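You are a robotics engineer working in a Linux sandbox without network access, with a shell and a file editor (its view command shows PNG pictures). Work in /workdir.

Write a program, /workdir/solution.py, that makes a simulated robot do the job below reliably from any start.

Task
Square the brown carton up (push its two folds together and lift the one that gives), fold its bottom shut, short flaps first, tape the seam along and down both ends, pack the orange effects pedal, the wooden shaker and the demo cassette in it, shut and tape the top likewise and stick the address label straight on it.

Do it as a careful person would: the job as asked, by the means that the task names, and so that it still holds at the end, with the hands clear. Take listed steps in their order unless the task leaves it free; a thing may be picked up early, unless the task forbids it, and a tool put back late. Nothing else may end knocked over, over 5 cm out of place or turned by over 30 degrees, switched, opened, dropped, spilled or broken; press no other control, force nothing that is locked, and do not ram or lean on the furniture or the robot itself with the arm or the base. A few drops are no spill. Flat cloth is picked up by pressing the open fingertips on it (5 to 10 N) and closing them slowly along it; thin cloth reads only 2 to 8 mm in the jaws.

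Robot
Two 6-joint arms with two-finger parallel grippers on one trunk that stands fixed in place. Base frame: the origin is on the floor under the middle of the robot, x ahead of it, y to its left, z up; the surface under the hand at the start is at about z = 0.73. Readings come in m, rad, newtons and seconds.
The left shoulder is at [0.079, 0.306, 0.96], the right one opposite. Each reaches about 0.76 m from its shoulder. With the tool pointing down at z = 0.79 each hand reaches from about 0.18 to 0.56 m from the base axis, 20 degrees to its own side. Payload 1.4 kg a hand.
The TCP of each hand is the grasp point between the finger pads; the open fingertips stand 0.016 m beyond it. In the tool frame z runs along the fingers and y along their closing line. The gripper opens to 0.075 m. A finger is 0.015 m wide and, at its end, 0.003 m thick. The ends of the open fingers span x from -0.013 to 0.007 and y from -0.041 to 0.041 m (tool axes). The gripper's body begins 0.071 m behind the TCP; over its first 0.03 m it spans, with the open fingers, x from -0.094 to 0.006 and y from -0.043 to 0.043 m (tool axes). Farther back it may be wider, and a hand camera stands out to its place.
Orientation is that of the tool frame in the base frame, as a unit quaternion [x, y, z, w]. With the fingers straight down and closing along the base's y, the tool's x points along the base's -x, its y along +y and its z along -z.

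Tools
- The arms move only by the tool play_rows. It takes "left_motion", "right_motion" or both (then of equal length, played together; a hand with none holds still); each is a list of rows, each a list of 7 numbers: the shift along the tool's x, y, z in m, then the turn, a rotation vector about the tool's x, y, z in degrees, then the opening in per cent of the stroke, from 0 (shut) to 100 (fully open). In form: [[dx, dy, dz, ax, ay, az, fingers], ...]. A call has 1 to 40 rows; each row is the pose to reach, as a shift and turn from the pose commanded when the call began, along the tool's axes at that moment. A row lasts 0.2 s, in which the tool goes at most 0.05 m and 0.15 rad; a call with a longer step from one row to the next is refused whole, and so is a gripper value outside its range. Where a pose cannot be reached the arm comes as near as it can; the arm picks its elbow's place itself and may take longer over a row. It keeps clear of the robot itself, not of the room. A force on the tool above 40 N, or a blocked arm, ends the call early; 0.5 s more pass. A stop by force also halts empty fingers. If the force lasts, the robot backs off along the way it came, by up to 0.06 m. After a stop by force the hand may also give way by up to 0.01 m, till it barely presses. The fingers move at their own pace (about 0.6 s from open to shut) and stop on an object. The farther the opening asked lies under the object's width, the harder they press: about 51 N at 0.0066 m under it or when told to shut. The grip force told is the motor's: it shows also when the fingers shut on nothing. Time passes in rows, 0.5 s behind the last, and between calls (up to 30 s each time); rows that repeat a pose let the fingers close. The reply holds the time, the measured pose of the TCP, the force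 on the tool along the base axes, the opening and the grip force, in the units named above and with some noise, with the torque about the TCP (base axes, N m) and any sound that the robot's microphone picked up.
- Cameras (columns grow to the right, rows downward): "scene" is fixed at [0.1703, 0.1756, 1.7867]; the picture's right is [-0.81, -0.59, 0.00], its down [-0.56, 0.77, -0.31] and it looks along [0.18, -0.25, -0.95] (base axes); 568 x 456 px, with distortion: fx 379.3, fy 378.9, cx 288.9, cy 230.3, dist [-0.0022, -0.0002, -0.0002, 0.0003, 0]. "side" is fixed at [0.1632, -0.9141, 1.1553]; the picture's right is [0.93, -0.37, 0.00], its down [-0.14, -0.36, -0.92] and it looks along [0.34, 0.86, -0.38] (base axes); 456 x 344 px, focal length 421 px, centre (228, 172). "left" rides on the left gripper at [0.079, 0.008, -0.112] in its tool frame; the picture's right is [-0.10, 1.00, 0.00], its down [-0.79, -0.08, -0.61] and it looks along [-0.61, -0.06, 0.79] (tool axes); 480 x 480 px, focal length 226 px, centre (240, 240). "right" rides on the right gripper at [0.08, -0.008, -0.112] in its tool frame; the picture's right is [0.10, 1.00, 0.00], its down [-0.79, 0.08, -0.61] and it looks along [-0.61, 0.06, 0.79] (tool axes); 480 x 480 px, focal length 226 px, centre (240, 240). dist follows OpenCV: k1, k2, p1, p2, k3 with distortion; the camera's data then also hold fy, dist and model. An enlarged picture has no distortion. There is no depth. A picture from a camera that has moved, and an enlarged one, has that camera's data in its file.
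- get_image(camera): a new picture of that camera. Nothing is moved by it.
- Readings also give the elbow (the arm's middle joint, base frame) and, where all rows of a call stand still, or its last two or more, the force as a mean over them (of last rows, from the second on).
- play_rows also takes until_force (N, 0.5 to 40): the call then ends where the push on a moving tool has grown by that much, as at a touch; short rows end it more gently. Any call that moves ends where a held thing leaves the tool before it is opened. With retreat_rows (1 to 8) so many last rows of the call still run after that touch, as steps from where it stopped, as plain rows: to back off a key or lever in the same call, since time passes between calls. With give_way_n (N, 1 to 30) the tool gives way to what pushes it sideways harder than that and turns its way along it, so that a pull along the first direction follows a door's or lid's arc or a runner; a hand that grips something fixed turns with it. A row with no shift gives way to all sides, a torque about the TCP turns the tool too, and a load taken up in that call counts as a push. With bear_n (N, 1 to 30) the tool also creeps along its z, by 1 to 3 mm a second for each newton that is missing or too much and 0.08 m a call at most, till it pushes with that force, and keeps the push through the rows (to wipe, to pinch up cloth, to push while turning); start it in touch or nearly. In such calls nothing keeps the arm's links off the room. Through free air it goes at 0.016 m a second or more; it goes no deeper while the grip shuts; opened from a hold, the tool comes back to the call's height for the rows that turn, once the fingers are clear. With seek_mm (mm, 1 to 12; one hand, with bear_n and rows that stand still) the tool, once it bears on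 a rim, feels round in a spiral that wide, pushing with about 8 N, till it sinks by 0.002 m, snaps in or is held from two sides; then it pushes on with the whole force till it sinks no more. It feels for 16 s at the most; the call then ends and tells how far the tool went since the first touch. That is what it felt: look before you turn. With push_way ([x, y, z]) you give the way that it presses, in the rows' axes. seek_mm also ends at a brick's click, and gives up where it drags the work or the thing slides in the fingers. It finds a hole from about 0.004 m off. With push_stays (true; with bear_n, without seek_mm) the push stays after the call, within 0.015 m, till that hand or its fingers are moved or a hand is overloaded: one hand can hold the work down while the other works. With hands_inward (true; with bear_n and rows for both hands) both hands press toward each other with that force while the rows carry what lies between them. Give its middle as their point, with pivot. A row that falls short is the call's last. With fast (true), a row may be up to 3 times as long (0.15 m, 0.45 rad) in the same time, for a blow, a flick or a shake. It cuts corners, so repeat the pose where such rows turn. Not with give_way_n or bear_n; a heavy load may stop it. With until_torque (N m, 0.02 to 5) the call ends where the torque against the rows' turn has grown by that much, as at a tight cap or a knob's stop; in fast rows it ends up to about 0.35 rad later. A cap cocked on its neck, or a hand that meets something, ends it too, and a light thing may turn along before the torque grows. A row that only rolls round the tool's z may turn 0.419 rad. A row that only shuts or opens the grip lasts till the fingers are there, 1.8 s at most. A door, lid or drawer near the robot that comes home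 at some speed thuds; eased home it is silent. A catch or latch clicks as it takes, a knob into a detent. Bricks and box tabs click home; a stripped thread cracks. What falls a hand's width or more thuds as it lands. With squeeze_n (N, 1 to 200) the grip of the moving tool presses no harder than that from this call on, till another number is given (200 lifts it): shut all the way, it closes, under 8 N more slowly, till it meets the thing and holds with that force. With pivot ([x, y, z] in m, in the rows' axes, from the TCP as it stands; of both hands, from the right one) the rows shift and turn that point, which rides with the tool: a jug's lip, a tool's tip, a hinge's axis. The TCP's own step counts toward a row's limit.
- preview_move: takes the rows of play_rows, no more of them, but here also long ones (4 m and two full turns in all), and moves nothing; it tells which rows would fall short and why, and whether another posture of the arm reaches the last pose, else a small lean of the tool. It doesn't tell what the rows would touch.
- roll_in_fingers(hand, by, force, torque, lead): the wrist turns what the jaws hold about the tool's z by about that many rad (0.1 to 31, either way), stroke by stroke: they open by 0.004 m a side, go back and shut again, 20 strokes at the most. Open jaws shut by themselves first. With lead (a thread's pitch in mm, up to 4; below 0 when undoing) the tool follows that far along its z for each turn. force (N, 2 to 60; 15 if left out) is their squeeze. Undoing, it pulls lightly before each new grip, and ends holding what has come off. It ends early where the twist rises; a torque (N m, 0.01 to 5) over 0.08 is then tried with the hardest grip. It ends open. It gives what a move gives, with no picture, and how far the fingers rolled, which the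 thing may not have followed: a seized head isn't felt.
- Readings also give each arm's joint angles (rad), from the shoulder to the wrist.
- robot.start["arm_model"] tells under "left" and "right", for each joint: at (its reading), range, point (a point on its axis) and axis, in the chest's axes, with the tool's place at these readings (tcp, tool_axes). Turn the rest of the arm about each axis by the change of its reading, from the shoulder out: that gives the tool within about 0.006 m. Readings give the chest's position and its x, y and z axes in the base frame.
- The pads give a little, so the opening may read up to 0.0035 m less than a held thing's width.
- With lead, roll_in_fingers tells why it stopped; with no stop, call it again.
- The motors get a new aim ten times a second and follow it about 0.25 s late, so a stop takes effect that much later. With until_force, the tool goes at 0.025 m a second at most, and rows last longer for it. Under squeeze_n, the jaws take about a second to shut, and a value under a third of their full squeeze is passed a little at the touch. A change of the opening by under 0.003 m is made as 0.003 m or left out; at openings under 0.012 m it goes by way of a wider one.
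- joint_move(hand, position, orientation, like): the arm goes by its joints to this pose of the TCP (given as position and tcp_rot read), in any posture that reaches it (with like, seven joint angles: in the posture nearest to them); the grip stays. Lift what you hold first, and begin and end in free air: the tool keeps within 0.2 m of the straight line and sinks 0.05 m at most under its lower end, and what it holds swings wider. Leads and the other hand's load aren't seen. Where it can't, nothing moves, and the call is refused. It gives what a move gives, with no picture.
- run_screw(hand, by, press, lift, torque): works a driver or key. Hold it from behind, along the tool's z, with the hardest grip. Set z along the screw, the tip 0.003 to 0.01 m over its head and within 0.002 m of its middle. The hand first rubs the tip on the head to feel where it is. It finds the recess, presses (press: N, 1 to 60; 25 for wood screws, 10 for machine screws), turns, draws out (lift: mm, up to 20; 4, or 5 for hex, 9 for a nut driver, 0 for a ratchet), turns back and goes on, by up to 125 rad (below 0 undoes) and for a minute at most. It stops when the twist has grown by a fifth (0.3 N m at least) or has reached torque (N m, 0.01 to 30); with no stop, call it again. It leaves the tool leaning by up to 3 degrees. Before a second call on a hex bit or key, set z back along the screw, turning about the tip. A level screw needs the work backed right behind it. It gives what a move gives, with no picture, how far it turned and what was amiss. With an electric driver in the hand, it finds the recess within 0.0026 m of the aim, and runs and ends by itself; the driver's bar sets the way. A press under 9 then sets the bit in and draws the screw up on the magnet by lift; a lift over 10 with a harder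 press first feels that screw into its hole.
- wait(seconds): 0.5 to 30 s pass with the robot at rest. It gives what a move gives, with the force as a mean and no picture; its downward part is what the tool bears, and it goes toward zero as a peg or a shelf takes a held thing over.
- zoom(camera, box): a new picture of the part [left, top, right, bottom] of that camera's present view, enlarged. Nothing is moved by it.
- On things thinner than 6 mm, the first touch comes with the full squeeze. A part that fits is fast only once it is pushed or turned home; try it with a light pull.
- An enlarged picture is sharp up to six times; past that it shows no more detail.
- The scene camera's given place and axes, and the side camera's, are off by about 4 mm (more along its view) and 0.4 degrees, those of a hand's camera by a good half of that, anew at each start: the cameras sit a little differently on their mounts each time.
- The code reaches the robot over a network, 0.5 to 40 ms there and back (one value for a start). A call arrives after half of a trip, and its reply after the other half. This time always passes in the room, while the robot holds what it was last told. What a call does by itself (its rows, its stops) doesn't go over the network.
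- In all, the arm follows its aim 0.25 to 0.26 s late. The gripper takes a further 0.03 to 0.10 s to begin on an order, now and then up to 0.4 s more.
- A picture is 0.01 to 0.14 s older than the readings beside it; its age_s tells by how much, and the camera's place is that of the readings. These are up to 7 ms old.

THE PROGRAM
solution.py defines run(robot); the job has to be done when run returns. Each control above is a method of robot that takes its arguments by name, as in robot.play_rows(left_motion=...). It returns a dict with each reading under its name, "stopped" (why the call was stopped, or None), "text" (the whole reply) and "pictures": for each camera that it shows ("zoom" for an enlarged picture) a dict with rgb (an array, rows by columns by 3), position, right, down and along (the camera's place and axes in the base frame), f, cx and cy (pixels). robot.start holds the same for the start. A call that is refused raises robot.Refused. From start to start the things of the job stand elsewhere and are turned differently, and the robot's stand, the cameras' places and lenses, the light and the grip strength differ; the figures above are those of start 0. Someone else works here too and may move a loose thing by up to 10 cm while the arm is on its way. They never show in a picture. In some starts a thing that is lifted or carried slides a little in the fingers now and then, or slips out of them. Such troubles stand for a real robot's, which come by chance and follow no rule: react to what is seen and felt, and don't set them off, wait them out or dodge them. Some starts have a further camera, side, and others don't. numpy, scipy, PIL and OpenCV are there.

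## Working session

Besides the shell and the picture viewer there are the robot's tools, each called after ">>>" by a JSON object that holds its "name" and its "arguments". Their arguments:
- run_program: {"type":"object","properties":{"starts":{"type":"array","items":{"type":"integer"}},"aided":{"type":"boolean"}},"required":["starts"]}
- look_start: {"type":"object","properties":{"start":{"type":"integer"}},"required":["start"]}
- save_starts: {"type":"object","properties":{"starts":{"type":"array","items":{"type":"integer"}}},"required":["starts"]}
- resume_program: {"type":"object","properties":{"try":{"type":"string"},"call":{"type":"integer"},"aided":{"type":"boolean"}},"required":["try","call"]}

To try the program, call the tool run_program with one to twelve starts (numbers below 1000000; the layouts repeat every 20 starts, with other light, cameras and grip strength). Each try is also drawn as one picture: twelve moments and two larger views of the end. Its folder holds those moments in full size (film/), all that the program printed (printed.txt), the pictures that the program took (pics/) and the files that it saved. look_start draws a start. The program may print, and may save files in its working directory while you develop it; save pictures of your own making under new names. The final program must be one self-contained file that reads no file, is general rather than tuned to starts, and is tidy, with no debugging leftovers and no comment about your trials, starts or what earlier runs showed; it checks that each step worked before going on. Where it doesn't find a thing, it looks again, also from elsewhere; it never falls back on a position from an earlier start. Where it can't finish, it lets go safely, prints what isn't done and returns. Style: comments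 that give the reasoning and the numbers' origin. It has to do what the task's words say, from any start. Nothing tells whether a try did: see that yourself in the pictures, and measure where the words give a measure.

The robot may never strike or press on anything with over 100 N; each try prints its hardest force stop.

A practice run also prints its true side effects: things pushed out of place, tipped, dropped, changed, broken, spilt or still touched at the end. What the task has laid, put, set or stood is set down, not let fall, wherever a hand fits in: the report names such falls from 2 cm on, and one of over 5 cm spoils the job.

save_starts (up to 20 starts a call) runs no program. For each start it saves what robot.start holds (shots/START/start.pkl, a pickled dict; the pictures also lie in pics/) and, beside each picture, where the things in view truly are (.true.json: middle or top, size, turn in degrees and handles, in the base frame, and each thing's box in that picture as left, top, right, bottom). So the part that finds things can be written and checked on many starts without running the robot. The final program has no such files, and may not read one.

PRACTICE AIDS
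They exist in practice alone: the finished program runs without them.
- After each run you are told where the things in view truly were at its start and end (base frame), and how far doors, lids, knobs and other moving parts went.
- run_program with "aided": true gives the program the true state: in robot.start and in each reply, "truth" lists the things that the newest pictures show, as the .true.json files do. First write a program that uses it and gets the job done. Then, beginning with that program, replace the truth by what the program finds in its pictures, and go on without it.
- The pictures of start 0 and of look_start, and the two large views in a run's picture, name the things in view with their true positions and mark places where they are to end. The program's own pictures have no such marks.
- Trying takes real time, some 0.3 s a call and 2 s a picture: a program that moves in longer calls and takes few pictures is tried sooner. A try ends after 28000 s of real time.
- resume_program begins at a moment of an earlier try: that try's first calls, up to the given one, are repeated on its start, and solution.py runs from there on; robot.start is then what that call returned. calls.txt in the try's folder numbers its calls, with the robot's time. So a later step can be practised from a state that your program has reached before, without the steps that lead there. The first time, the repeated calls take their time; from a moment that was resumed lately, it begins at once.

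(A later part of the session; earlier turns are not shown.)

```bash
cd /workdir; cat src/k_open.py; cat t/dbg.py t/r2.py t/off.py t/offp.py t/p1.py; cat go.sh last.sh
```

```text
from j_handle import *

OVERFOLD = 140  # a crease keeps 0.58 of the angle it is bent to, so from here the walls spring back to about 80 degrees


class Opener(Handler):
    """Squares the carton up and stands it on end."""

    def square(self):
        carton = self.carton
        for squeeze in (16, 16, 20, 24):
            self.track()
            if self.spread(squeeze):
                return
        raise Failed("the carton does not open")

    def spread(self, squeeze):
        """Push the two folds together, lift the right one and swing it over. False if the carton stays flat."""
        carton = self.carton
        # A plan: where along the folds, and how far the tube is slid before it is swung over, so that its left wall
        # has room to swing out and its mouth lies clear of the robot.
        at, slide, ahead = grid((-0.11, -0.085, -0.04, 0.0, 0.04, 0.085), (0.0, 0.04, 0.08), (-0.04, 0.0, 0.04, 0.08))
        home, away, u = carton.frame, carton.frame * Pose(xyz(slide, ahead, 0)), carton.frame.R[:, 0]

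        # A hand's style: its lean outward (1 is 45 degrees), its lean forward, and its camera's side.
        def pusher(frame, at, style, out=0.0, up=0.0):
            return frame * by_tip(xyz(-0.108 - out, at, up), xyz(style[0], style[1], -1), xyz(0, style[2], 0))

        def lifter(frame, at, style, angle, out=0.0, up=0.0):
            return frame * by_tip(xyz(0.105 + out + 0.15 * cos(angle), at, up + 0.15 * sin(angle)),
                                  xyz(0.3 * min(angle / 60, 1) - style[0], style[1], -1), xyz(0, style[2], 0))

        def stations(hand, k, style):
            if hand == "left":
                poses = [pusher(home, at[k], style, 0.014, 0.003), pusher(away[k], at[k], style, 0, 0.01)]
            else:
                poses = [lifter(home, at[k], style, 0, 0.02, 0.004)] + [lifter(away[k], at[k], style, a) for a in (90, OVERFOLD)]
            return [(hand, pose, 0.006, []) for pose in poses]

        styles = np.array(grid((1.0, 0.7), (-0.5, -0.1, 0.3, 0.6, 0.9, 1.3), (-1, 1)))
        fancy = -(1 - styles[0]) - 0.3 * np.abs(styles[1] - 0.45) - 0.15 * (styles[2] > 0)
        chosen = {h: self.styles_for(lambda k, i: stations(h, k, styles[:, i]), len(at), fancy) for h in HANDS}
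        lying = copy.copy(carton)
        lying.stance = "lying"
        tube = np.vstack([panel.balls(0.012) for shear in (100, OVERFOLD) for panel in lying.panels(shear)[::4]]
                         + [panel.balls(0.012) for panel in lying.panels(80)[1::4]])
        k = self.arrange([station for h in HANDS for station in stations(h, slice(None), styles[:, chosen[h]])],
                         fancy[chosen["left"]] + fancy[chosen["right"]] - 2 * np.abs(at + 0.04) - 1.5 * np.hypot(slide, ahead)
                         + 15 * np.minimum(away(0, -RIM - FLAP, 0)[:, 0] - 0.22, 0)
                         + 15 * np.minimum(self.ground.depth(away.p) - 0.09, 0), placed(tube, away))
        log("spread", at[k], styles[:, chosen["left"][k]], styles[:, chosen["right"][k]], slide[k], ahead[k])  #D
        away = away[k]

        def left(frame, *offsets):
            return pusher(frame, at[k], styles[:, chosen["left"][k]], *offsets)

        def right(frame, *offsets):
            return lifter(frame, at[k], styles[:, chosen["right"][k]], *offsets)

        # The right fingers stand 6 mm apart: the lower is a skid, the upper seats in the groove between the layers.
        self.move({"left": [0.0], "right": [0.006]})
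        self.travel("left", left(home, 0.014, 0.04), self.obstacles())
        self.travel("right", right(home, 0, 0.02, 0.04), self.obstacles())
        if not self.confirm("right", carton):
            return False
        self.settle("left", left(home, 0.014, 0.015))
        self.settle("right", right(home, 0, 0.02, 0.015))
        low = 0.003 + self.land("left", left(home, 0.014, 0.003))
        skid = 0.004 + self.land("right", right(home, 0, 0.02, 0.004))

        def push(force, angle, up, down=0.0, frame=home, rise=0.0):
            way = u * cos(0.42 * angle) + UP * sin(0.42 * angle)  # from the one fingertip to the other
            hold_down = 0.0 if rise else 2 + 0.1 * force
            self.move({"left": self.pressing("left", left(frame, 0, low + rise), force * u - hold_down * UP),
                       "right": self.pressing("right", right(frame, angle, 0.003 * (angle == 0), up + rise),
                                              -force * way - down * UP)}, speed=0.04, spin=15, hold=2)
            log(now(self), "push", force, angle, np.round(home.inv()(self.tip("left")), 3), np.round(home.inv()(self.tip("right")), 3))  #D
            return np.linalg.norm(self.tip("left") - self.tip("right"))

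        push(5, 0, skid, 2)
        flat = push(10, 0, skid, 1)
        push(squeeze - 3, 0, skid + 0.008, -0.5)
        for angle, share in ((8, 1), (15, 1), (25, 0.8), (40, 0.6)):
            apart = push(share * squeeze, angle, skid - 0.003)
        peek(self, "40") #D
        if flat - apart < 0.01:  # open to 40 degrees, the folds are 21 mm nearer; else it has only been tilted
            push(5, 20, skid)
            push(0, 0, skid + 0.005)
            self.glide({"left": left(home, 0.03, 0.05), "right": right(home, 0, 0.03, 0.05)})
            return False
        for angle, force in ((60, 6), (80, 4.5), (90, 4)):
            push(force, angle, skid - 0.003)
        if slide[k] or ahead[k]:
            for frame in (home, away):
                push(4.5, 90, skid - 0.003, 0, frame, 0.008)
            push(4, 95, skid - 0.003, 0, away)

        def swing(angle, down, sideways=0.0):
            pose = self.pressing("right", right(away, angle, 0, skid - 0.003), -sideways * u - down * UP)
            self.move({"right": pose}, speed=0.04, hold=2)

        # Pressed down at its top edge, the tube stays put without the left hand.
        swing(102, 7, 1)
        carton.frame = away
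        carton.reshape(stance="lying", shear=OVERFOLD)
        self.glide({"left": [left(away, 0.017, 0.02), left(away, 0.06, 0.1)]})
        self.park("left", self.obstacles(carton), carton.solid()[0].corners())
        for angle in (115, 128, OVERFOLD):
            swing(angle, 5, 0.5)
        peek(self, "over") #D
        for angle, down in ((120, 1), (105, 0), (90, 0)):
            swing(angle, down)
        self.move({"right": self.cmd["right"].moved(0.05 * u + 0.05 * UP)}, speed=0.05)
        carton.reshape(shear=80)
        self.track()
        return True

    def stand_up(self, goals, liking):
        """Pinch the upper flap of the lying carton and lift, so that it swings up; set it down at one of `goals`."""
        carton = self.carton
        length, height, bite = carton.depth() + RIM + FLAP, 2 * SHORT * sin(carton.shear) + CARD, 0.024
        # The carton swings about the far edge of its lower wall, which slides on the bench from `start` to `end`.
        start = carton.frame * Pose((0, carton.depth(), 0))
        edge = Pose((2 * SHORT * cos(carton.shear), -length, height - CARD / 2))  # of the upper flap, from there
        shell = np.vstack([block.balls(0.015) for block in carton.blocks]) - (0, carton.depth(), 0, 0)
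        # A plan: the goal; the camera's side; the tool's lean along the flap, its place on the flap, and how far
        # short of upright the carton is let go (from 31 degrees short it rocks onto its end).
        goal, side, sway, along, short = grid(np.arange(len(goals.p)), (-1, 1), (-20, 0, 20), (-0.03, 0.0), (0, 7, 14))
        end = (goals * Pose((-SHORT * cos(carton.shear), -height / 2, 0)))[goal]
        axes = turn(vec(0, 1, 0), sway) @ aim(-UP, xyz(side, 0, 0))

        def sliding(share):
            return flat_pose(*(start.p + share * (end.p - start.p))[:, :2].T,
                             place_of(start)[2] + share * wrap(bearing(end.R[..., 0]) - place_of(start)[2]))

        def tilted(tilt, share):
            return sliding(share) * Pose(R=turn(vec(1, 0, 0), -tilt))

        def pinch(tilt, share, lean, back=0.0):
            """The tool, leaning forward, with the flap's edge between its pads."""
            point = (tilted(tilt, share) * edge)(xyz(along, 0, 0)[:, None])[:, 0]
            return tipped(point, sliding(share).R @ turn(vec(1, 0, 0), lean) @ axes) * Pose((bite - back) * UP)

        stages = [(10, 0.08, 45), (20, 0.2, 45), (32, 0.35, 45), (45, 0.54, 45), (60, 0.75, 30), (74, 0.9, 16), (90 - short, 1, short)]
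        poses = [pinch(0, 0, 45, 0.05), pinch(0, 0, 45)] + [pinch(*stage) for stage in stages] + [pinch(*stages[-1], 0.04)]
        swept = np.concatenate([placed(shell, tilted(*stage[:2])) for stage in stages[1::2] + [(90, 1)]], 1)
        k = self.arrange([("right", pose, 0.04, []) for pose in poses[:2] + poses[4::2]],
                         liking[goal] - np.abs(sway) / 100 - 5 * np.abs(along) - short / 70, swept)
        log("stand", place_of(goals[goal[k]]), side[k], sway[k], along[k], short[k])  #D
        poses = [pose[k] for pose in poses]
        # Coming at 45 degrees, the upper finger takes the flap's face while the lower one passes under its edge.
        raised = bite / 2 * unit(start.R[:, 1] + UP)
        self.move({"right": [bite + 0.016]})
        self.travel("right", poses[0].moved(raised), self.obstacles())
        self.settle("right", poses[1].moved(raised))
        self.move({"right": [0.0]}, hold=6, squeeze_n=10)
        self.move({"right": poses[2:6]}, speed=0.08, spin=25)
        self.move({"right": poses[6:-1]}, speed=0.08, spin=25, squeeze_n=200, hold=1)
        self.move({"right": [0.035]}, hold=3)
        self.move({"right": poses[-1]}, speed=0.06)
        carton.frame = goals[goal[k]]
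        carton.reshape(stance="standing")
        self.track()
import pickle, os, json, glob, types, traceback, time
from h_survey import *
from PIL import Image
np.set_printoptions(precision=4,suppress=True,linewidth=200)
_log=None
def log(*a):
    global _log
    if _log is None: _log=open('log.txt','a')
    print(*a,file=_log); _log.flush()
import builtins; builtins.log=log
OFF=[0]; TRUTH={}; SHOTS=[]
def now(b): return f"[{OFF[0]+b.robot._n-1} t={b.state['t']:.0f}]"
def st(b,h,tag=''):
    P=b.pose(h); e=P.p-b.cmd[h].p
    log(now(b),f"{tag} {h}: tip",np.round(P(0,0,TIP)*1000).astype(int),'lag',np.round(e*1000).astype(int),'F',b.force(h),'w',b.width(h))
def carton_truth(b):
    T=b.state.get('truth') or []
    c=[t for t in T if t['name']=='brown carton']
    sh=lambda n:''.join(w[0] for w in n.split()[2:])
    A={sh(t['name']):t['now'] for t in T if 'now' in t and 'carton' in t['name']}
    th=A.get('lw',A.get('rw',180-A.get('bw',999)))
    return f'th={th:.0f} '+' '.join(f"{k}={A[k]:.0f}" for k in sorted(A,key=lambda k:k[::-1]) if k[-1]=='f' and abs(A[k])>1.5)+' '+' '.join(f"{t['centre']} {t['yaw']:.0f} {t['tilt']}" for t in c)
builtins.st=st; builtins.now=now; builtins.carton_truth=carton_truth
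def peek(b,tag='',X=None,r=0.22,cam='side'):
    """a picture for my own eyes, and the carton's true state"""
    P=b.robot.start.get('pictures',{}) if not hasattr(b,'allcams') else b.allcams
    if cam not in P: cam='scene'
    X=b.things['carton'].middle() if X is None else X
    v=View(P[cam]); u=v.pixel(X); k=r*v.f[0]/v.pose.inv()(X)[2]
    try: b.call('zoom',camera=cam,box=np.clip([u[0]-k,u[1]-k*.8,u[0]+k,u[1]+k*.8],0,np.r_[v.size,v.size]).tolist())
    except b.robot.Refused as e: log('zoom refused')
    log(now(b),'peek',tag,carton_truth(b))
builtins.peek=peek
_call=Body.call
def _spy(self,name,**a):
    r=_call(self,name,**a)
    for t in r.get('truth') or []: TRUTH[t['name']]=t
    if r.get('stopped'): log(now(self),"  !!",r['stopped'][:110])
    H=[l for l in r.get('text','').split('\n') if 'sound' in l or 'microphone' in l]
    if H: log(now(self),'  !! heard:',H)
    return r
Body.call=_spy
_dev=Looker.develop
def _develop(self,camera,data):
    p=_dev(self,camera,data); self.last=p; return p
Looker.develop=_develop
def keep(name,obj): pickle.dump(obj,open(name+'.pkl','wb'))
def drawn(view,hulls,im=None,col=(255,0,255)):
    im=view.rgb.copy() if im is None else im
    for h in hulls: cv2.polylines(im,[cv2.convexHull((view.pixel(h).clip(-5e3,5e3)*16).round().astype(np.int32))],True,col,1,cv2.LINE_AA,4)
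    return im
def save(name,rgb): Image.fromarray(np.ascontiguousarray(rgb)).save(name+'.png')
NAMES={'effects pedal':('orange effects pedal',90),'shaker':('wooden shaker',90),'cassette':('demo cassette',0),'label':('address label',90),'tape gun':('tape gun',0)}
def errors(b):
    out=[]
    for k,(v,o) in NAMES.items():
        t=b.things[k]; x=[t for n,t in TRUTH.items() if v in n and 'centre' in t]
        if x and t.frame is not None: out.append(f"{k[:3]} {np.round((t.frame.p[:2]-x[0]['centre'][:2])*1000)} {wrap(bearing(t.frame.R[:,0])-x[0]['yaw']-o,180):.1f}")
    log('errors',*out)
def key(state): return '%.2f_%.4f_%.4f'%(state['t'],sum(state['left_position']),sum(state['right_position']))
def stages(robot,cls,steps):
    """steps: list of (name, function(b))"""
    done=None
    if robot.start['t']>0:
        num=lambda k: np.array([float(x) for x in k.split('_')])
        far=lambda f: np.abs((num(os.path.basename(f)[:-4])-num(key(robot.start)))*(1,300,300)).sum()
        f=min(glob.glob('/workdir/ck/*.pkl'),key=far); log('resume',f,key(robot.start))
        d,start,done,OFF[0]=pickle.load(open(f,'rb'))
        b=cls(types.SimpleNamespace(start=start)); b.__dict__.update(d); b.robot=robot
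        b.state.update({k:v for k,v in robot.start.items() if k!='pictures'})
    else:
        start=dict(robot.start); b=cls(robot); b.allcams=start['pictures']
    names=[n for n,_ in steps]
    for name,s in steps[names.index(done)+1 if done else 0:]:
        t0=time.time()
        try: s(b)
        except Exception:
            log(traceback.format_exc()[-600:]); peek(b,'failed') if b.things['carton'].frame is not None else 0; return
        b.wait(0.5); n=OFF[0]+robot._n-1
        pickle.dump(({k:v for k,v in b.__dict__.items() if k not in('robot','last')},start,name,n),open(f'/workdir/ck/{key(b.state)}.pkl','wb'))
        os.symlink(f'/workdir/ck/{key(b.state)}.pkl',f'ck_{name}.pkl') if 0 else open('marks.txt','a').write(f'{name} {n} {key(b.state)}\n')
        log(f'MARK {name} call {n} t={b.state["t"]:.0f} real {time.time()-t0:.0f}')
from dbg import *
from k_open import *
import g_things
_tr=Carton.track
def tr(self,picture,ignore):
    m=_tr(self,picture,ignore); b=B[0]
    log(now(b),'track',round(m,2),np.round(place_of(self.frame),3),round(self.shear),np.round(self.flaps),'| true',carton_truth(b),terr(b))
    k=f'trk{b.robot._n+OFF[0]:03d}'; keep(k,(picture.view,b.tints['scene'],picture.hidden,ignore,copy.copy(self),b.state.get('truth'))); save(k,drawn(picture.view,self.shape()))
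    return m
def terr(b):
    t=[t for t in b.state.get('truth') or [] if t['name']=='brown carton']
    if not t or b.carton.stance=='flat': return ''
    d=min((b.carton.parts([k])[0].frame.p-t[0]['centre'] for k in (2,3)),key=np.linalg.norm)
    return f"err {np.round(d*1000)} {wrap(bearing(b.carton.frame.R[:,0])-t[0]['yaw'],180):.1f}"
Carton.track=tr
B=[None]
class Dev(Opener):
    def __init__(s,r): super().__init__(r); B[0]=s
def survey(b): b.survey(); errors(b)
def stand(b):
    x=min(0.44,b.carton.frame.p[0]+0.03); b.stand_up(flat_pose(x,-0.2,-80))
def run(robot): stages(robot,Dev,[('survey',survey),('square',Opener.square),('stand',stand)])
import sys, pickle, json, glob, time, os
sys.path.insert(0,'/workdir/src'); sys.dont_write_bytecode=True
from f_look import *
from PIL import Image
np.set_printoptions(precision=4,suppress=True,linewidth=200)
class Fake:
    def __init__(s,n): s.start=n if isinstance(n,dict) else pickle.load(open(f'/workdir/shots/{n}/start.pkl','rb'))
def things(n):
    T={}
    for f in glob.glob(f'/workdir/shots/{n%20}/pics/*.true.json'):
        for t in json.load(open(f))['things']: T[t['name']]=t
    return T
def setq(b,qs,w=0.075):
    for h in HANDS:
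        q=np.zeros(7); q[Kinematics.REAL]=qs[h]; b.state[h+'_joint angles']=q; P=b.read[h].chain(qs[h])[0]
        b.state[h+'_position']=P.p; b.state[h+'_tcp_rot']=Rotation.from_matrix(P.R).as_quat(); b.state[h+'_grip_width']=w
def drawn(view,hulls,im=None,col=(255,0,255)):
    im=view.rgb.copy() if im is None else im
    for h in hulls: cv2.polylines(im,[cv2.convexHull((view.pixel(h)*16).round().astype(np.int32))],True,col,1,cv2.LINE_AA,4)
    return im
def sheet(ims,cols,w,name='a'):
    ims=[cv2.resize(i,(w,int(w*i.shape[0]/i.shape[1])),interpolation=cv2.INTER_AREA) for i in ims]
    rows=[]
    for k in range(0,len(ims),cols):
        r=ims[k:k+cols]; H=max(i.shape[0] for i in r)
        rows.append(np.hstack([np.pad(i,((0,H-i.shape[0]),(0,0),(0,0))) for i in r]+[np.zeros((H,w,3),np.uint8)]*(cols-len(r))))
    Image.fromarray(np.vstack(rows)).save(f'/workdir/v/{name}.png')
from off import *
import builtins
builtins.log=print; builtins.peek=lambda *a,**k:None; builtins.now=lambda b:''
GUNS={9:(424,-571,10),4:(442,-421,16),6:(432,-489,20),12:(267,-332,-45),13:(397,-500,0),0:(512,-526,8),18:(489,-389,4),1:(484,-447,18),2:(452,-431,15),3:(475,-490,15),5:(535,-460,5),7:(445,-535,0),8:(455,-470,10),10:(640,-510,0),11:(420,-530,20),14:(425,-545,8),15:(440,-440,15),16:(440,-640,10),17:(435,-490,10),19:(435,-420,12)}
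def world(n,cls):
    b=cls(Fake(n)); T=things(n); from g_things import Ground
    for k,(v,o) in {'effects pedal':('orange effects pedal',90),'shaker':('wooden shaker',90),'cassette':('demo cassette',0),'label':('address label',90)}.items():
        if v in T: b.things[k].frame=flat_pose(*T[v]['centre'][:2],wrap(T[v]['yaw']+o,180))
    t=T.get('brown carton')
    if t: b.carton.frame=flat_pose(*t['centre'][:2],t['yaw'])
    else: t=T['brown carton inside']; b.carton.frame=flat_pose(*t['top'][:2],t['yaw'])*Pose((0,0.045,0))
    g=GUNS[n]; b.things['tape gun'].frame=flat_pose(g[0]/1000,g[1]/1000,g[2])
    b.ground=Ground(b.develop('scene',b.lens['scene']),[k.corners() for t in b.on_bench() for k in t.solid()])
    b.ground.blocks=[k for k in b.ground.blocks if k.name=='sign' or k.frame.p[1]>0.15]
    return b
from offp import *
from k_open import *
class Stop(Exception): pass
class D(Opener):
    def move(s,*a,**k): raise Stop
    def take(s,*a): raise Stop
for n in map(int,sys.argv[1:]):
    b=world(n,D); t0=time.time(); print('--',n,end=' ')
    try: b.spread(16)
    except Stop: pass
    except Failed as e: print(e)
print(time.time()-t0)
#!/bin/bash
# go.sh module : make solution.py a stub that runs t/<module>.run
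cat > /workdir/solution.py <<EOT
import sys
sys.path[:0]=['/workdir/t','/workdir/src']
sys.dont_write_bytecode=True
from $1 import run
EOT
#!/bin/bash
# last.sh [cols] [width]: log of the newest run, and a montage of its pictures in v/a.png
d=$(ls -dt /workdir/runs/*/ | head -1); echo $d; cat $d/log.txt | cut -c1-220
python3 /workdir/mont.py /workdir/v/a.png ${1:-3} ${2:-0} $(ls $d/pics/*.png | grep -v /000_)
```

```bash
cd /workdir/dev; cat x_h.py | head -60; echo ------; cat x_i.py; echo ------; cat x_l.py
```

```text
from x_f import *
def pc(w): return float(np.clip(w/0.00075,0,100))
class Fold:
    def __init__(s,K,side,rim,flip,fwd,along):
        s.h,s.s=hinge(K,side,rim); s.t=np.cross(UP,s.s); s.h=s.h+along*s.t
        s.R=turn(s.s,fwd)@aim(-UP,flip*s.t); s.K,s.side,s.rim=K,side,rim
    def axes(s,lam): return turn(s.t,-lam)@s.R
    def point(s,phi,r,off=0):
        d,n=flapdir(s.s,phi); return s.h+r*d+off*n
    def outer(s,phi,r,lam,w):
        return tipped(s.point(phi,r,0.0017)-flapdir(s.s,lam)[1]*w/2,s.axes(lam))
    def astride(s,d,z,out=0.002):
        """inner pad d inside the wall's mid-plane, outer pad out outside"""
        return tipped(s.h-s.s*(d-out)/2+z*UP,s.axes(0)),d+out
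def keys(f):
    r=0.056
    return [(f.outer(0,0.1,0,0.03),0.03,0),(f.outer(0,r,0,0.003),0.003,0),(f.outer(35,r,35,0.003),0.003,35),(f.outer(60,r,15,0.03),0.03,60),(f.outer(95,r,0,0.03),0.03,95),(*f.astride(0.05,0.06,0.012),45),(*f.astride(0.05,0,0.012),90),(*f.astride(0.02,-0.035),150)]
def choose_fold(b,K,side,rim,hands,others):
    c=[]
    for h in hands:
        for flip in (1,-1):
            for fwd in range(-30,31,10):
                for along in (-0.04,-0.025,-0.01,0.01,0.025,0.04):
                    f=Fold(K,side,rim,flip,fwd,along)
                    e=[b.ease(h,P,B,others,w) for P,w,phi in keys(f)]
                    c.append((min(e)-abs(along)*2,h,flip,fwd,along,np.round(e,2)))
    c.sort(key=lambda x:-x[0]); log(c[0]); return c[0][1],Fold(K,side,rim,*c[0][2:5])
def fold_short(b,S,side,hands,tops,dry=False,opp=0):
    if dry: p,yaw,th=vec(0.36,-0.181,0.73),-90,90
    else: look(b,'scene',vec(0.36,-0.18,0.9),0.2); p,yaw,th=standing(b); log(p,yaw,th)
    K=Pose(p,turn(UP,yaw)); rim=0.177; r=0.056
    Kf=Pose(K(side*0.1067)-turn(UP,th-90)@K.R@side*0.1067,turn(UP,yaw+th-90))
    h,f=choose_fold(b,Kf,side,rim,hands,[panel(Kf,y,rim,0) for y in (Y,-Y)]+[panel(Kf,-side,rim,opp)])
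    if dry: return
    Mx=K(0,0,0.2)
    b.move({h:[pc(0.03)]}); b.travel(h,f.outer(0,0.11,0,0.003),B+tube(K,rim))
    b.move({h:[f.outer(0,r,0,0.003)]},speed=0.08,hold=2); b.move({h:[0]},hold=4); carton(b,f'pinch {b.width(h)}',Mx,'side',0.16)
    for phi in (0,15,35):
        b.move({h:push(b,h,f.outer(phi,r,phi,0.003),-7*UP)},speed=0.05,spin=20,hold=1); carton(b,f'phi {phi}',Mx,'side',0.16)
    for phi,lam,w in ((40,35,0.012),(50,28,0.02),(62,15,0.028),(78,5,0.03),(95,0,0.03)):
        b.grip[h]=pc(w); b.move({h:push(b,h,f.outer(phi,r,lam,w),-7*UP)},speed=0.05,spin=20,hold=1); carton(b,f'phi {phi}',Mx,'side',0.16)
    b.move({h:[f.outer(70,r,0,0.03),f.outer(45,r,0,0.03),f.outer(20,r,0,0.03).moved(0.03*UP)]},speed=0.06,hold=1); carton(b,f'free',Mx,'side',0.16)
    S.f,S.h,S.K=f,h,K
def squash(b,S,tops):
    f,h,K=S.f,S.h,S.K; Mx=K(0,0,0.2)
    def at(d,z,F=0,out=0.002):
        P,w=f.astride(d,z,out); b.grip[h]=pc(w); b.move({h:push(b,h,P,-F*UP)},speed=0.06,hold=2)
    at(0.048,0.075,0,0.014)
    for top in tops:
        at(0.048,0.03,4,0.014); at(0.048,0,6,0.014); at(0.048,-0.015,6,0.006); carton(b,f'astride',Mx,'side',0.16)
        at(0.035/np.tan((top-90)*DEG),-0.035,3); carton(b,f'top {top} w={b.width(h)}',Mx,'side',0.16)
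        at(0.048,-0.03,2,0.006); at(0.048,0.0,0,0.014);at(0.048,0.06,0,0.014); carton(b,f'free',Mx,'side',0.16)
def short1(b,S): fold_short(b,S,X,['right'],())
def squash1(b,S): squash(b,S,(130,145,160))
def run(robot): stages(robot,[square,over,stand3,short1,squash1])
if __name__=='__main__':
    from off import Fake
    b=Mover(Fake(9)); log=print
    for h in HANDS:
        for sd in (X,-X): fold_short(b,None,sd,[h],(),True)
------
from x_h import *
def inner(f,tip,lam,w):
    """tip: where the inner finger's pad-side tip goes"""
    return tipped(tip+flapdir(f.s,lam)[1]*w/2,f.axes(lam))
def stroke(f,top,M=0.27,lam0=42):
    """(phi,pose,opening,force,at)"""
    out=[]; d,n=flapdir(f.s,lam0)
    for phi in (0,12,25,40,55):
        e=f.point(phi,0.075,0.0017); F=M*min(phi/12,1)/(0.075*sin(phi+22))+(1 if phi==0 else 0)
        out.append((phi,inner(f,e-0.028*d+0.008*n,lam0,0.062),0.062,-F*(UP*cos(22)+f.s*sin(22)),e))
    for phi,r,lam,g in ((70,0.048,30,14),(85,0.048,15,4),(100,0.048,3,-3)):
        e=f.point(phi,r,0.003); out.append((phi,inner(f,e,lam,0.062),0.062,-M/r*(UP*cos(g)+f.s*sin(g)),e))
    for phi in np.linspace(118,top,4):
        e=f.point(phi,np.interp(phi,[100,165],[0.048,0.038]),0.0017); w=(f.h-e)@f.s+0.002+np.interp(phi,[100,135],[0.012,0])
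        out.append((phi,inner(f,e,0,w),w,-(M/0.043*sin(phi)+1)*UP,e))
    return out
def choose2(b,K,side,rim,hands,others,top):
    c=[]
    for h in hands:
        for flip in (1,-1):
            for fwd in range(-30,31,10):
                for along in (-0.04,-0.025,-0.01,0.01,0.025,0.04):
                    f=Fold(K,side,rim,flip,fwd,along); k=stroke(f,top)
                    e=[b.ease(h,k[i][1],B,others,k[i][2]) for i in (0,4,7,11)]
                    c.append((min(e)-abs(along)*2,h,flip,fwd,along,np.round(e,2)))
    c.sort(key=lambda x:-x[0]); log(c[0]); return c[0][1],Fold(K,side,rim,*c[0][2:5])
def plough(b,S,side,hands,top,dry=False,opp=0):
    if dry: p,yaw,th=vec(0.36,-0.181,0.73),-90,90
    else: look(b,'scene',vec(0.36,-0.18,0.9),0.2); p,yaw,th=standing(b); log(p,yaw,th)
    K=Pose(p,turn(UP,yaw)); rim=0.177
    Kf=Pose(K(side*0.1067)-turn(UP,th-90)@K.R@side*0.1067,turn(UP,yaw+th-90))
    h,f=choose2(b,Kf,side,rim,hands,[panel(K,y,rim,0) for y in (Y,-Y)]+[panel(K,-side,rim,opp)],top)
    if dry: return
    Mx=K(0,0,0.2); k=stroke(f,top)
    b.move({h:[pc(0.062)]}); b.travel(h,k[0][1].moved(0.04*UP+0.01*f.s),B+tube(K,rim))
    for i,(phi,P,w,F,at) in enumerate(k):
        b.grip[h]=pc(w); b.move({h:b.arm[h].pushing(P,(F,at))},speed=0.06,spin=25,hold=1+2*(i==11))
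        if i in (0,1,2,4,6,8,9,11): carton(b,f'phi {phi:.0f} w={b.width(h)}',Mx,'side',0.16)
    for phi,P,w,F,at in k[10:6:-1]:
        b.grip[h]=pc(w); b.move({h:P},speed=0.06)
    b.move({h:b.cmd[h].moved(0.1*UP)},speed=0.1); carton(b,'free',Mx,'side',0.16)
def short1(b,S): plough(b,S,X,['right'],160)
def short2(b,S): plough(b,S,-X,['right'],170,opp=90)
def run(robot): stages(robot,[square,over,stand3,short1,short2])
if __name__=='__main__':
    from off import Fake
    b=Mover(Fake(9)); log=print
    for sd in (X,-X): plough(b,None,sd,['right'],165,True)
------
from x_j import *
PHIS=(0,30,60,90)
def rad(phi): return np.interp(phi,[0,60,90],[0.058,0.056,0.048])
def plan_pair(b,K,rim):
    box=Block('box',Pose(K(0,0,rim/2),K.R),(0.216,0.156,rim)); c=[]
    for sg in (1,-1):
        sides={'left':sg*Y,'right':-sg*Y}
        def plan(h,other=None):
            o=[]
            for k,phi in enumerate(PHIS):
                far=B+([b.other(h,other[k])] if other else [])
                o.append(b.options(h,tipped(onflap(K,sides[h],rim,phi,rad(phi))[0],GRID),far,[box]+[panel(K,y,rim,phi) for y in (Y,-Y)],0,liking=0.15*(GRID[:,1,2]*(1 if h=='right' else -1))))
            return smoothest(o)
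        L_,sl=plan('left'); R_,sr=plan('right',L_); L_,sl=plan('left',R_)
        c.append((min(sl,sr),sides,{'left':L_,'right':R_})); log(sg,round(sl,2),round(sr,2))
    c.sort(key=lambda x:-x[0])
    for h in HANDS: describe(b,h,c[0][2][h])
    return c[0][1],{h:track(PHIS,c[0][2][h]) for h in HANDS}
def pair(b,S):
    K=frame(b); rim=0.178; sides,Rof=plan_pair(b,K,rim); Mx=K(0,0,0.2)
    def at(h,phi,F=0,off=0.004):
        p,n=onflap(K,sides[h],rim,phi,rad(phi),off=off); return push(b,h,tipped(p,Rof[h](phi)),-F*n)
    b.move({h:[0] for h in HANDS})
    for h in ('right','left'): b.travel(h,at(h,0,0,0.035),B+tube(K,rim))
    b.move({h:[at(h,0,0,0.012)] for h in HANDS},hold=1)
    F=1
    for phi in (0,12,25,40,55,70,82,92,95):
        b.move({h:at(h,phi,F) for h in HANDS},speed=0.06,hold=2); carton(b,f'phi {phi} F {F:.1f}',Mx,'side',0.16)
        F=np.clip(np.mean([b.force(h)@onflap(K,sides[h],rim,phi,0)[1] for h in HANDS])+1,6,16)
    b.move({h:[at(h,x,0) for x in (75,55,35)]+[at(h,35,0,0.03)] for h in HANDS},speed=0.06); carton(b,'free',Mx,'side',0.16)
    for h in HANDS: b.travel(h,HOME[h],B+tube(K,rim))
STEPS=[square,over,stand3,short1,short2,pair]
def run(robot): stages(robot,STEPS)
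if __name__=='__main__':
    from off import Fake
    b=Mover(Fake(9)); import x_f; log=x_f.log=print; b.grip={h:0 for h in HANDS}
    K=Pose((0.376,-0.175,0.73),turn(UP,-96))
    plan_pair(b,K,0.178)
```

```bash
cd /workdir/dev; for f in x_m gunlib x_n x_p x_q x_r x_s; do echo "------ $f"; cat $f.py; done
```

```text
------ x_m
from x_l import *
from gunlib import *
G0=Pose([0.424,-0.571,0.759],turn(UP,10)); B0=blocks_of(9)
GUNBALLS=np.array([(0.036+0.027*cos(a),0.009+0.027*sin(a),0,0.034) for a in range(0,360,45)]+[(x,-0.017,0,0.018) for x in np.arange(-0.14,-0.02,0.02)]+[(x,y,z,0.014) for x,y in ((0.1415,-0.05),(0.12,-0.03),(0.1,-0.03)) for z in (-0.016,0,0.016)])
def boxblock(K,rim,extra=0.05): return [Block('tube',Pose(K(0,0,(rim+extra)/2),K.R),(0.216,0.156,rim+extra))]
def spin(b,S):
    K=frame(b); rim=0.178; goal=-65; now=bearing(K.R[:,0]); h='right'
    f=Fold(K,Y,rim,1,0,0); best=max([(min(b.ease(h,(P:=Fold(K,Y,rim,fl,fw,0).outer(49,0.056,49,0.003)).turned(UP,a,K.p),B,[panel(K.turned(UP,a),-Y,rim,50)],0.02) for a in (0,goal-now)),fl,fw) for fl in (1,-1) for fw in (-30,-15,0,15,30)]); log(best)
    P=Fold(K,Y,rim,*best[1:],0).outer(49,0.056,49,0.003)
    b.move({h:[pc(0.022)]}); b.travel(h,P.moved(-0.05*P.R[:,2]),B+boxblock(K,rim)); b.move({h:[P,0]},speed=0.06,hold=3)
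    Ps=[P.turned(UP,a,K.p) for a in np.linspace(0,goal-now,4)]
    b.move({h:Ps},speed=0.06,spin=20,hold=2); b.move({h:[30,30,30,Ps[-1].moved(-0.05*Ps[-1].R[:,2])]},speed=0.06)
    b.travel(h,HOME[h],B+boxblock(K.turned(UP,goal-now),rim))
    S.K=frame(b)
def getgun(b,S):
    h='right'; S.g=g=grip(-0.055,15,deep=0.006); P=G0*g; K=S.K
    for a in range(0,40,2):
        Q=P.turned(UP,a)
        if b.arm[h].solve(Q)[1]>0.04: break
    log('turn',a)
    b.move({h:[100]}); b.travel(h,Q.moved(0.07*UP),B+boxblock(K,0.178)); handlook(b,h,G0(0.11,-0.03,0),0.07)
    b.move({h:[Q,0]},speed=0.08,hold=5); st(b,h,'grasp')
    for z in (0.02,0.05,0.1):
        if b.move({h:Q.moved(z*UP)},speed=0.06,hold=2): raise Failed('lost')
    b.load[h]=placed(GUNBALLS,g.inv()); t=-K.R[:,0]
    b.travel(h,gun(K(0.16,0,0.2),t,0)*g,B0+boxblock(K,0.178),speed=0.12); st(b,h,'there')
    X=(b.pose(h)*g.inv())(ROLLER); look(b,'side',X,0.06); look(b,'side',X+0.08*UP,0.22); log(truth(b,'gun')); b.picture(h)
STEPS=[square,over,stand3,short1,short2,pair,spin,getgun]
def run(robot): stages(robot,STEPS)
------ gunlib
from dbg import *
ROLLER=vec(0.1415,-0.05,0)
def grip(gx,gam,flip=True,deep=0.0):
    z=vec(np.sin(gam*DEG),0,-np.cos(gam*DEG))
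    return Pose(vec(gx,-0.017,0)+z*deep,aim(z,vec(1 if flip else -1,0,0)))
def gun(roller,t,psi):
    x=-(UP*np.cos(psi*DEG)+t*np.sin(psi*DEG)); z=np.cross(UP,t); R=np.column_stack([x,np.cross(z,x),z])
    return Pose(roller-R@ROLLER,R)
def jpath(b,h,P,n=6):
    q0=b.arm[h].solve(b.cmd[h])[0]; q1=b.arm[h].solve(P)[0]
    return [b.arm[h].chain(q0+(q1-q0)*s)[0] for s in np.linspace(0,1,n+1)[1:-1]]+[P]
------ x_n
from x_m import *
RIM=0.18
def holder(b,K,u0,rim=RIM,w=0.06):
    t=-K.R[:,0]; n=K.R[:,1]; c=[]
    for lean in (20,30,40,50,60):
        for yaw in (-20,-10,0,10,20):
            for fl in (1,-1):
                R=turn(UP,yaw)@aim(-t*sin(lean)-UP*cos(lean),fl*UP)
                c.append((min(b.ease('left',tipped(K(u0,0,rim+z),R),B0,boxblock(K,rim,0),w) for z in (0,0.06))-abs(yaw)/100,lean,yaw,fl,R))
    c.sort(key=lambda x:-x[0]); log(c[0][:4]); return c[0][4]
def gat(b,S,s,z,psi,F=(0,0),lat=0):
    """roller centre s along travel from the carton's middle, z above the top; F = (along t, up) exerted"""
    K=S.K; t=-K.R[:,0]; G=gun(K(-s,lat,RIM+z),t,psi)
    return b.arm['right'].pushing(G*S.g,(4.3*UP,G(0.025,0,0)),(F[0]*t+F[1]*UP,G(ROLLER)))
def see(b,S,tag,s=0.1,cam='side'):
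    G=b.pose('right')*S.g.inv(); X=G(ROLLER); look(b,cam,X,s); K=S.K; t=-K.R[:,0]; x=K.inv()(X); F=b.force('right')-vec(0,0,-4.3)
    T=b.state['truth']; A={''.join(w[0] for w in q['name'].split()[2:]):q['now'] for q in T if 'now' in q}
    c=[np.round((K.inv()(np.array(q['centre']))-(0,-0.0767,0.126))*1000) for q in T if q['name']=='brown carton']
    log(f'[{b.robot._n}]',tag,'s %.0f lat %.0f z %.0f'%(-x[0]*1000,x[1]*1000,(x[2]-RIM)*1000),'psi %.0f'%np.degrees(np.arctan2(-G.R[:,0]@t,-G.R[2,0])),'F',np.round(F@np.column_stack([t,K.R[:,1],UP]),1),'L %.0f'%b.force('left')[2],A.get('fbf'),A.get('bbf'),*c,[q for q in T if 'tape' in q['name'] and 'gun' not in q['name']] or '')
def hold(b,S):
    assert b.width('right')>0.015
    K=S.K; h='left'; S.Rh=R=holder(b,K,-0.03); P=lambda z: tipped(K(-0.03,0,RIM+z),R)
    b.move({'right':gat(b,S,-0.16,0.0,-10)})
    b.move({h:[pc(0.06)]}); b.travel(h,P(0.08),B0+boxblock(K,RIM))
    b.move({h:[P(0.045),push(b,h,P(0.02),-9*UP),push(b,h,P(0),-16*UP)]},speed=0.06,hold=2); see(b,S,'held',0.2)
def wall(b,S):
    go=lambda *a,**k: b.move({'right':gat(b,S,*a,**k)},speed=0.04,spin=15,hold=2)
    go(-0.14,-0.05,-10); see(b,S,'near')
    for F in (2,6,9): go(-0.12,-0.05,-10,(F,0)); see(b,S,f'press {F}',0.07)
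    for z in (-0.03,-0.012): go(-0.12,z,-10,(7,1)); see(b,S,f'up',0.07)
    for a in (30,60,90): go(-0.108-0.012*cos(a),0.012*sin(a),-10+a/6,(7*cos(a)+1,-7*sin(a))); see(b,S,f'round {a}',0.07)
    for s in (-0.08,-0.05): go(s,0.012,5,(1,-7)); see(b,S,'top')
    look(b,'scene',S.K(0,0,RIM),0.18)
STEPS=STEPS+[hold,wall]
def run(robot): stages(robot,STEPS)
------ x_p
from x_n import *
def roller(b,S):
    x=S.K.inv()((b.pose('right')*S.g.inv())(ROLLER)); return -x[0],x[2]-RIM
def top(b,S):
    go=lambda *a,hold=1,**k: b.move({'right':gat(b,S,*a,**k)},speed=0.04,spin=15,hold=hold)
    go(-0.14,-0.055,-10); go(-0.12,-0.055,-10,(2,0),hold=2); go(-0.116,-0.055,-10,(4,0),hold=2); see(b,S,'press',0.07); sw=roller(b,S)[0]
    z=-0.012; go(sw,z,-10,(4,0))
    while roller(b,S)[0]<sw+0.022 and z<0.03:
        z+=0.003; go(sw+max(z,0),z,-10,(4,0)); log(round(z,3),np.round(roller(b,S),4))
    see(b,S,'over',0.07); s,zt=roller(b,S); S.zt=zt; S.sw=sw
    for s,F in zip(np.linspace(s+0.01,-0.03,3),(3,5,5)): go(s,zt,-5,(2,-F),hold=2); see(b,S,'top')
def h2plan(b,S):
    K=S.K; t=-K.R[:,0]; c=[]
    far=B+[b.other('left',gun(K(-s,0,RIM+z),t,psi)*S.g) for s,z,psi in ((-0.03,0.012,-5),(0.05,0.012,25),(0.11,0.012,55),(0.12,-0.055,58),(0.13,-0.055,20))]
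    for s in (0.0,0.03,0.06,0.09):
        Ps,sc=b.options('left',tipped(K(-s,0.06,RIM),GRID),far,boxblock(K,RIM,0),0); i=sc.argmax(); c.append((sc[i],s,Ps[i]))
    c.sort(key=lambda x:-x[0]); log([np.round(x[:2],2) for x in c]); describe(b,'left',[c[0][2]]); return c[0][2]
def swap(b,S):
    K=S.K; h='left'; P=h2plan(b,S)
    Q=tipped(K(-0.03,0,RIM),S.Rh); b.move({h:[Q,Q.moved(0.04*UP-0.02*K.R[:,0])]},speed=0.06); see(b,S,'released',0.16)
    b.move({h:[0]}); b.travel(h,P.moved(0.03*UP),B+boxblock(K,RIM,0)); b.move({h:[P,push(b,h,P,-14*UP)]},speed=0.06,hold=1); see(b,S,'H2',0.2)
def end(b,S):
    go=lambda *a,hold=1,**k: b.move({'right':gat(b,S,*a,**k)},speed=0.04,spin=15,hold=hold)
    zt=roller(b,S)[1]; se=S.sw+0.012+0.2167
    for s,psi in ((0.04,20),(0.07,45),(se-0.012,58)): go(s,zt,psi,(1.5,-5),hold=2); see(b,S,'top')
    zt=roller(b,S)[1]
    while roller(b,S)[1]>zt-0.008 and s<se+0.04:
        s+=0.006; go(s,zt,58,(1.5,-4)); log(round(s,3),np.round(roller(b,S),4))
    s,z=roller(b,S); look(b,'scene',S.K(-0.1,0,RIM),0.1)
    go(s,zt-0.024,58,(-2,0)); see(b,S,'wall',0.1,'scene'); s,z=roller(b,S)
    for z in (-0.03,-0.055): go(s,z,58,(-4,-1)); see(b,S,'wall',0.1,'scene')
    S.se=s
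STEPS=STEPS[:-1]+[top,swap,end]
def run(robot): stages(robot,STEPS)
if __name__=='__main__':
    import glob; b,S,*_=pickle.load(open(sorted(glob.glob('/workdir/ck/223*'))[0],'rb')); import x_f; log=x_f.log=print; h2plan(b,S)
------ x_q
from x_p import *
def cut(b,S):
    go=lambda *a,hold=2,**k: b.move({'right':gat(b,S,*a,**k)},speed=0.04,spin=15,hold=hold)
    s,z=roller(b,S); X=S.K(-0.11,0,RIM-0.04)
    for psi in (45,33):
        go(s,z,psi,(-3,0))
    see(b,S,f'psi {psi}',0.1,'scene')
    go(s+0.03,z,45); go(s+0.05,z,50,lat=-0.04); see(b,S,'away',0.12,'scene'); handlook(b,'left',X,0.08)
    go(s+0.05,z+0.02,50,lat=-0.09); see(b,S,'away',0.12,'scene'); handlook(b,'left',X,0.08); look(b,'side',X,0.15)
STEPS=STEPS+[cut]
def run(robot): stages(robot,STEPS)
------ x_r
from x_q import *
def putgun(b,S):
    h='right'; K=S.K; P=G0*S.g
    for a in range(0,40,2):
        Q=P.turned(UP,a)
        if b.arm[h].solve(Q)[1]>0.04: break
    log('turn',a)
    L=b.pose('left'); L=Pose(L.p,L.R); b.move({'left':[L,L.moved(0.06*UP+0.02*K.R[:,1])]},speed=0.08); b.travel('left',HOME['left'],B+boxblock(K,RIM,0))
    b.travel(h,Q.moved(0.08*UP),B0+boxblock(K,RIM,0),speed=0.15)
    b.move({h:b.arm[h].pushing(Q.moved(0.012*UP),(4.3*UP,(Q*S.g.inv())(0.025,0,0)))},speed=0.08,hold=2); st(b,h,'low'); look(b,'side',G0.p,0.15); log(truth(b,'gun'))
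    b.move({h:Q},speed=0.03,hold=2); st(b,h,'down'); b.move({h:[100,100,100,100,Q.moved(0.08*UP)]},speed=0.08); b.load[h]=np.zeros((0,4)); look(b,'side',G0.p,0.15); log(truth(b,'gun'))
    b.travel(h,HOME[h],B+boxblock(K,RIM,0))
LEANS=orientations(50,10,24)
def twisting(options,axes,wanted):
    cost,back=None,[]
    for k,(poses,scores) in enumerate(options):
        own=np.exp(-4*scores)
        if k:
            before=options[k-1][0].R
            D=poses.R[:,None]@before.swapaxes(1,2)[None]
            v=Rotation.from_matrix(D.reshape(-1,3,3)).as_rotvec().reshape(len(own),-1,3)
            tw=v@axes[k]; ang=np.linalg.norm(v,axis=-1)
            total=cost+0.1*ang**2*(1+(ang/0.9)**4)+8*(tw-wanted[k]*DEG)**2
            back.append(total.argmin(1)); own=own+total.min(1)
        cost=own
    chosen=[int(cost.argmin())]
    for table in reversed(back): chosen.insert(0,int(table[chosen[0]]))
    return [o[0][i] for o,i in zip(options,chosen)],[o[1][i] for o,i in zip(options,chosen)]
def plan_flip(b,K,K2,spot,sg):
    A0=Pose(K(0,0,0.118),K.R); A1=Pose(K2(0,0,0.062),K2.R)
    frames=[A0,A0.moved(0.10*UP)]+[spot]*5+[A1.moved(0.13*UP),A1]; tau=sg*np.array([0,0,10,50,90,130,170,180,180.])
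    out={}
    for h,e in (('left',-1),('right',1)):
        o=[]
        for F,t in zip(frames,tau):
            Kc=F*Pose(R=turn(X,t)); box=Block('box',Pose(Kc(0,0,-0.028),Kc.R),(0.216,0.156,0.18))
            Rs=F.R@turn(Y,e*90)@LEANS
            o.append(b.options(h,tipped(F(e*0.108,0,0),Rs),B,[box],0))
        Ps,sc=twisting(o,[F.R[:,0] for F in frames],np.diff(tau,prepend=0))
        tw=np.cumsum([rotvec(Q.R@P.R.T)@F.R[:,0]/DEG for P,Q,F in zip(Ps,Ps[1:],frames[1:])])
        log(h,np.round(sc,1),np.round(tw),'lean',[int(np.degrees(np.arccos(abs(P.R[:,2]@F.R[:,0])))) for P,F in zip(Ps,frames)]); out[h]=Ps
    return out,frames,tau
def flip(b,S):
    K=S.K; K2=Pose((0.39,-0.17,0.73),turn(UP,-80)); spot=Pose((0.44,-0.04,0.99),turn(UP,-90))
    Ps,frames,tau=plan_flip(b,K,K2,spot,SG); E={'left':-1,'right':1}
    b.move({h:[0] for h in HANDS})
    for h in HANDS: b.travel(h,Ps[h][0].moved(E[h]*0.03*K.R[:,0]+0.02*UP),B+boxblock(K,RIM,0))
    def at(h,k,F,w=0.4): return push(b,h,Ps[h][k],-E[h]*F*frames[k].R[:,0]+w*UP)
    def show(tag,k):
        look(b,'side',frames[k].p,0.2); log(tag,[(np.round(t['centre'],3),t['yaw'],t['tilt']) for t in b.state['truth'] if t['name']=='brown carton'],b.force('left'),b.force('right'),'gap %.4f'%np.linalg.norm(b.pose('left')(0,0,TIP)-b.pose('right')(0,0,TIP)))
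    b.move({h:[Ps[h][0].moved(E[h]*0.012*K.R[:,0]),at(h,0,2,0),at(h,0,FS,0)] for h in HANDS},speed=0.04,hold=2); show('squeezed',0)
    for k in range(1,len(frames)):
        b.move({h:at(h,k,FS) for h in HANDS},speed=0.08,spin=30); show(f'tau {tau[k]}',k)
    b.move({h:[Ps[h][-1],Ps[h][-1].moved(E[h]*0.03*K2.R[:,0]+0.02*UP)] for h in HANDS},speed=0.05); show('free',-1)
SG=1; FS=7
STEPS=STEPS+[putgun,flip]
def run(robot): stages(robot,STEPS)
if __name__=='__main__':
    from off import Fake
    import time
    b=Mover(Fake(9)); log=print; K=Pose((0.37,-0.176,0.73),turn(UP,-66)); K2=Pose((0.39,-0.17,0.73),turn(UP,-80))
    for sp in ((0.44,-0.04,0.99),(0.4,-0.1,0.99)):
      for sg in (1,-1):
        t=time.time(); plan_flip(b,K,K2,Pose(sp,turn(UP,-90)),sg); print(sp,sg,time.time()-t)
------ x_s
from x_r import *
def cpose(b):
    T={t['name']:np.array(t['centre']) for t in b.state['truth'] if 'centre' in t}
    try:
        L_,R_=T['brown carton left wall'],T['brown carton right wall']; c=(L_+R_)/2
        n=c-T['brown carton'] if 'brown carton' in T else T['brown carton back wall']-c
    except KeyError: return None
    return Pose(c,aim(np.cross(R_-L_,n),R_-L_))
ENDS=orientations(60,10,24)
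def lay(b,S):
    K=S.K; E={'left':-1,'right':1}; u_,v_=K.R[:,0],K.R[:,1]
    piv=vec(0,-0.042,0.14); p0=K(piv); rad=np.hypot(0.12,0.14); 
    edge=K(0,-0.075,0); arc=lambda a,dz=0: edge+turn(u_,-a)@K.R@vec(0,-0.12,0.14)+dz*UP
    way=[p0,p0+0.02*UP,p0+0.04*UP,p0+0.06*UP+0.02*v_,arc(60,0.025),arc(60,-0.002),arc(70,-0.003),arc(80,-0.003),arc(90,-0.004)]
    R={}
    for h,e in E.items():
        Rs=K.R@turn(Y,e*90)@ENDS; wall=Block('wall',Pose(K(0,0,0.15),K.R),(0.216,0.4,0.4))
        Ps,sc=smoothest([b.options(h,tipped(p+e*0.108*u_,Rs),B,[wall],0,liking=0.3*np.abs(Rs[:,:,2]@u_)) for p in way],weight=2)
        R[h]=[Q.R for Q in Ps]; log(h,sc,[np.round(K.R.T@Q.R[:,2],2).tolist() for Q in Ps[::4]],np.round(K.R.T@Ps[0].R[:,0],2))
    near=lambda p: int(np.argmin([np.linalg.norm(p-w) for w in way]))
    P=lambda h,p,out=0: tipped(p+E[h]*(0.108+out)*u_,R[h][near(p)])
    b.move({h:[0] for h in HANDS})
    for h in HANDS: b.travel(h,P(h,p0+0.02*UP,0.03),B+boxblock(K,RIM,0))
    at=lambda h,p,F,w=0.4: push(b,h,P(h,p),-E[h]*F*u_+w*UP)
    def show(tag,p):
        look(b,'side',p,0.2); C=cpose(b)
        if C: log(tag,'c',np.round(K.inv()(C.p)*1000),'rot',np.round(rotvec(K.R.T@C.R)/DEG),'tips',[np.round(C.inv()(b.pose(h)(0,0,TIP))*1000) for h in HANDS],b.force('left')@K.R//0.1*0.1,b.force('right')@K.R//0.1*0.1)
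    b.move({h:[P(h,p0,0.012),at(h,p0,2,0),at(h,p0,FS,0)] for h in HANDS},speed=0.04,hold=2); show('squeezed',p0)
    for k,p in enumerate(way[1:]):
        b.move({h:at(h,p,FS) for h in HANDS},speed=0.06); show(k,p)
    b.move({h:[P(h,p),P(h,p+0.02*UP,0.03)] for h in HANDS},speed=0.05); show('free',p)
    for h in HANDS: b.travel(h,HOME[h],B+[Block('c',Pose(K(0,0.015,0.078),K.R),(0.22,0.2,0.16))])
STEPS=STEPS[:-1]+[lay]
def run(robot): stages(robot,STEPS)
```

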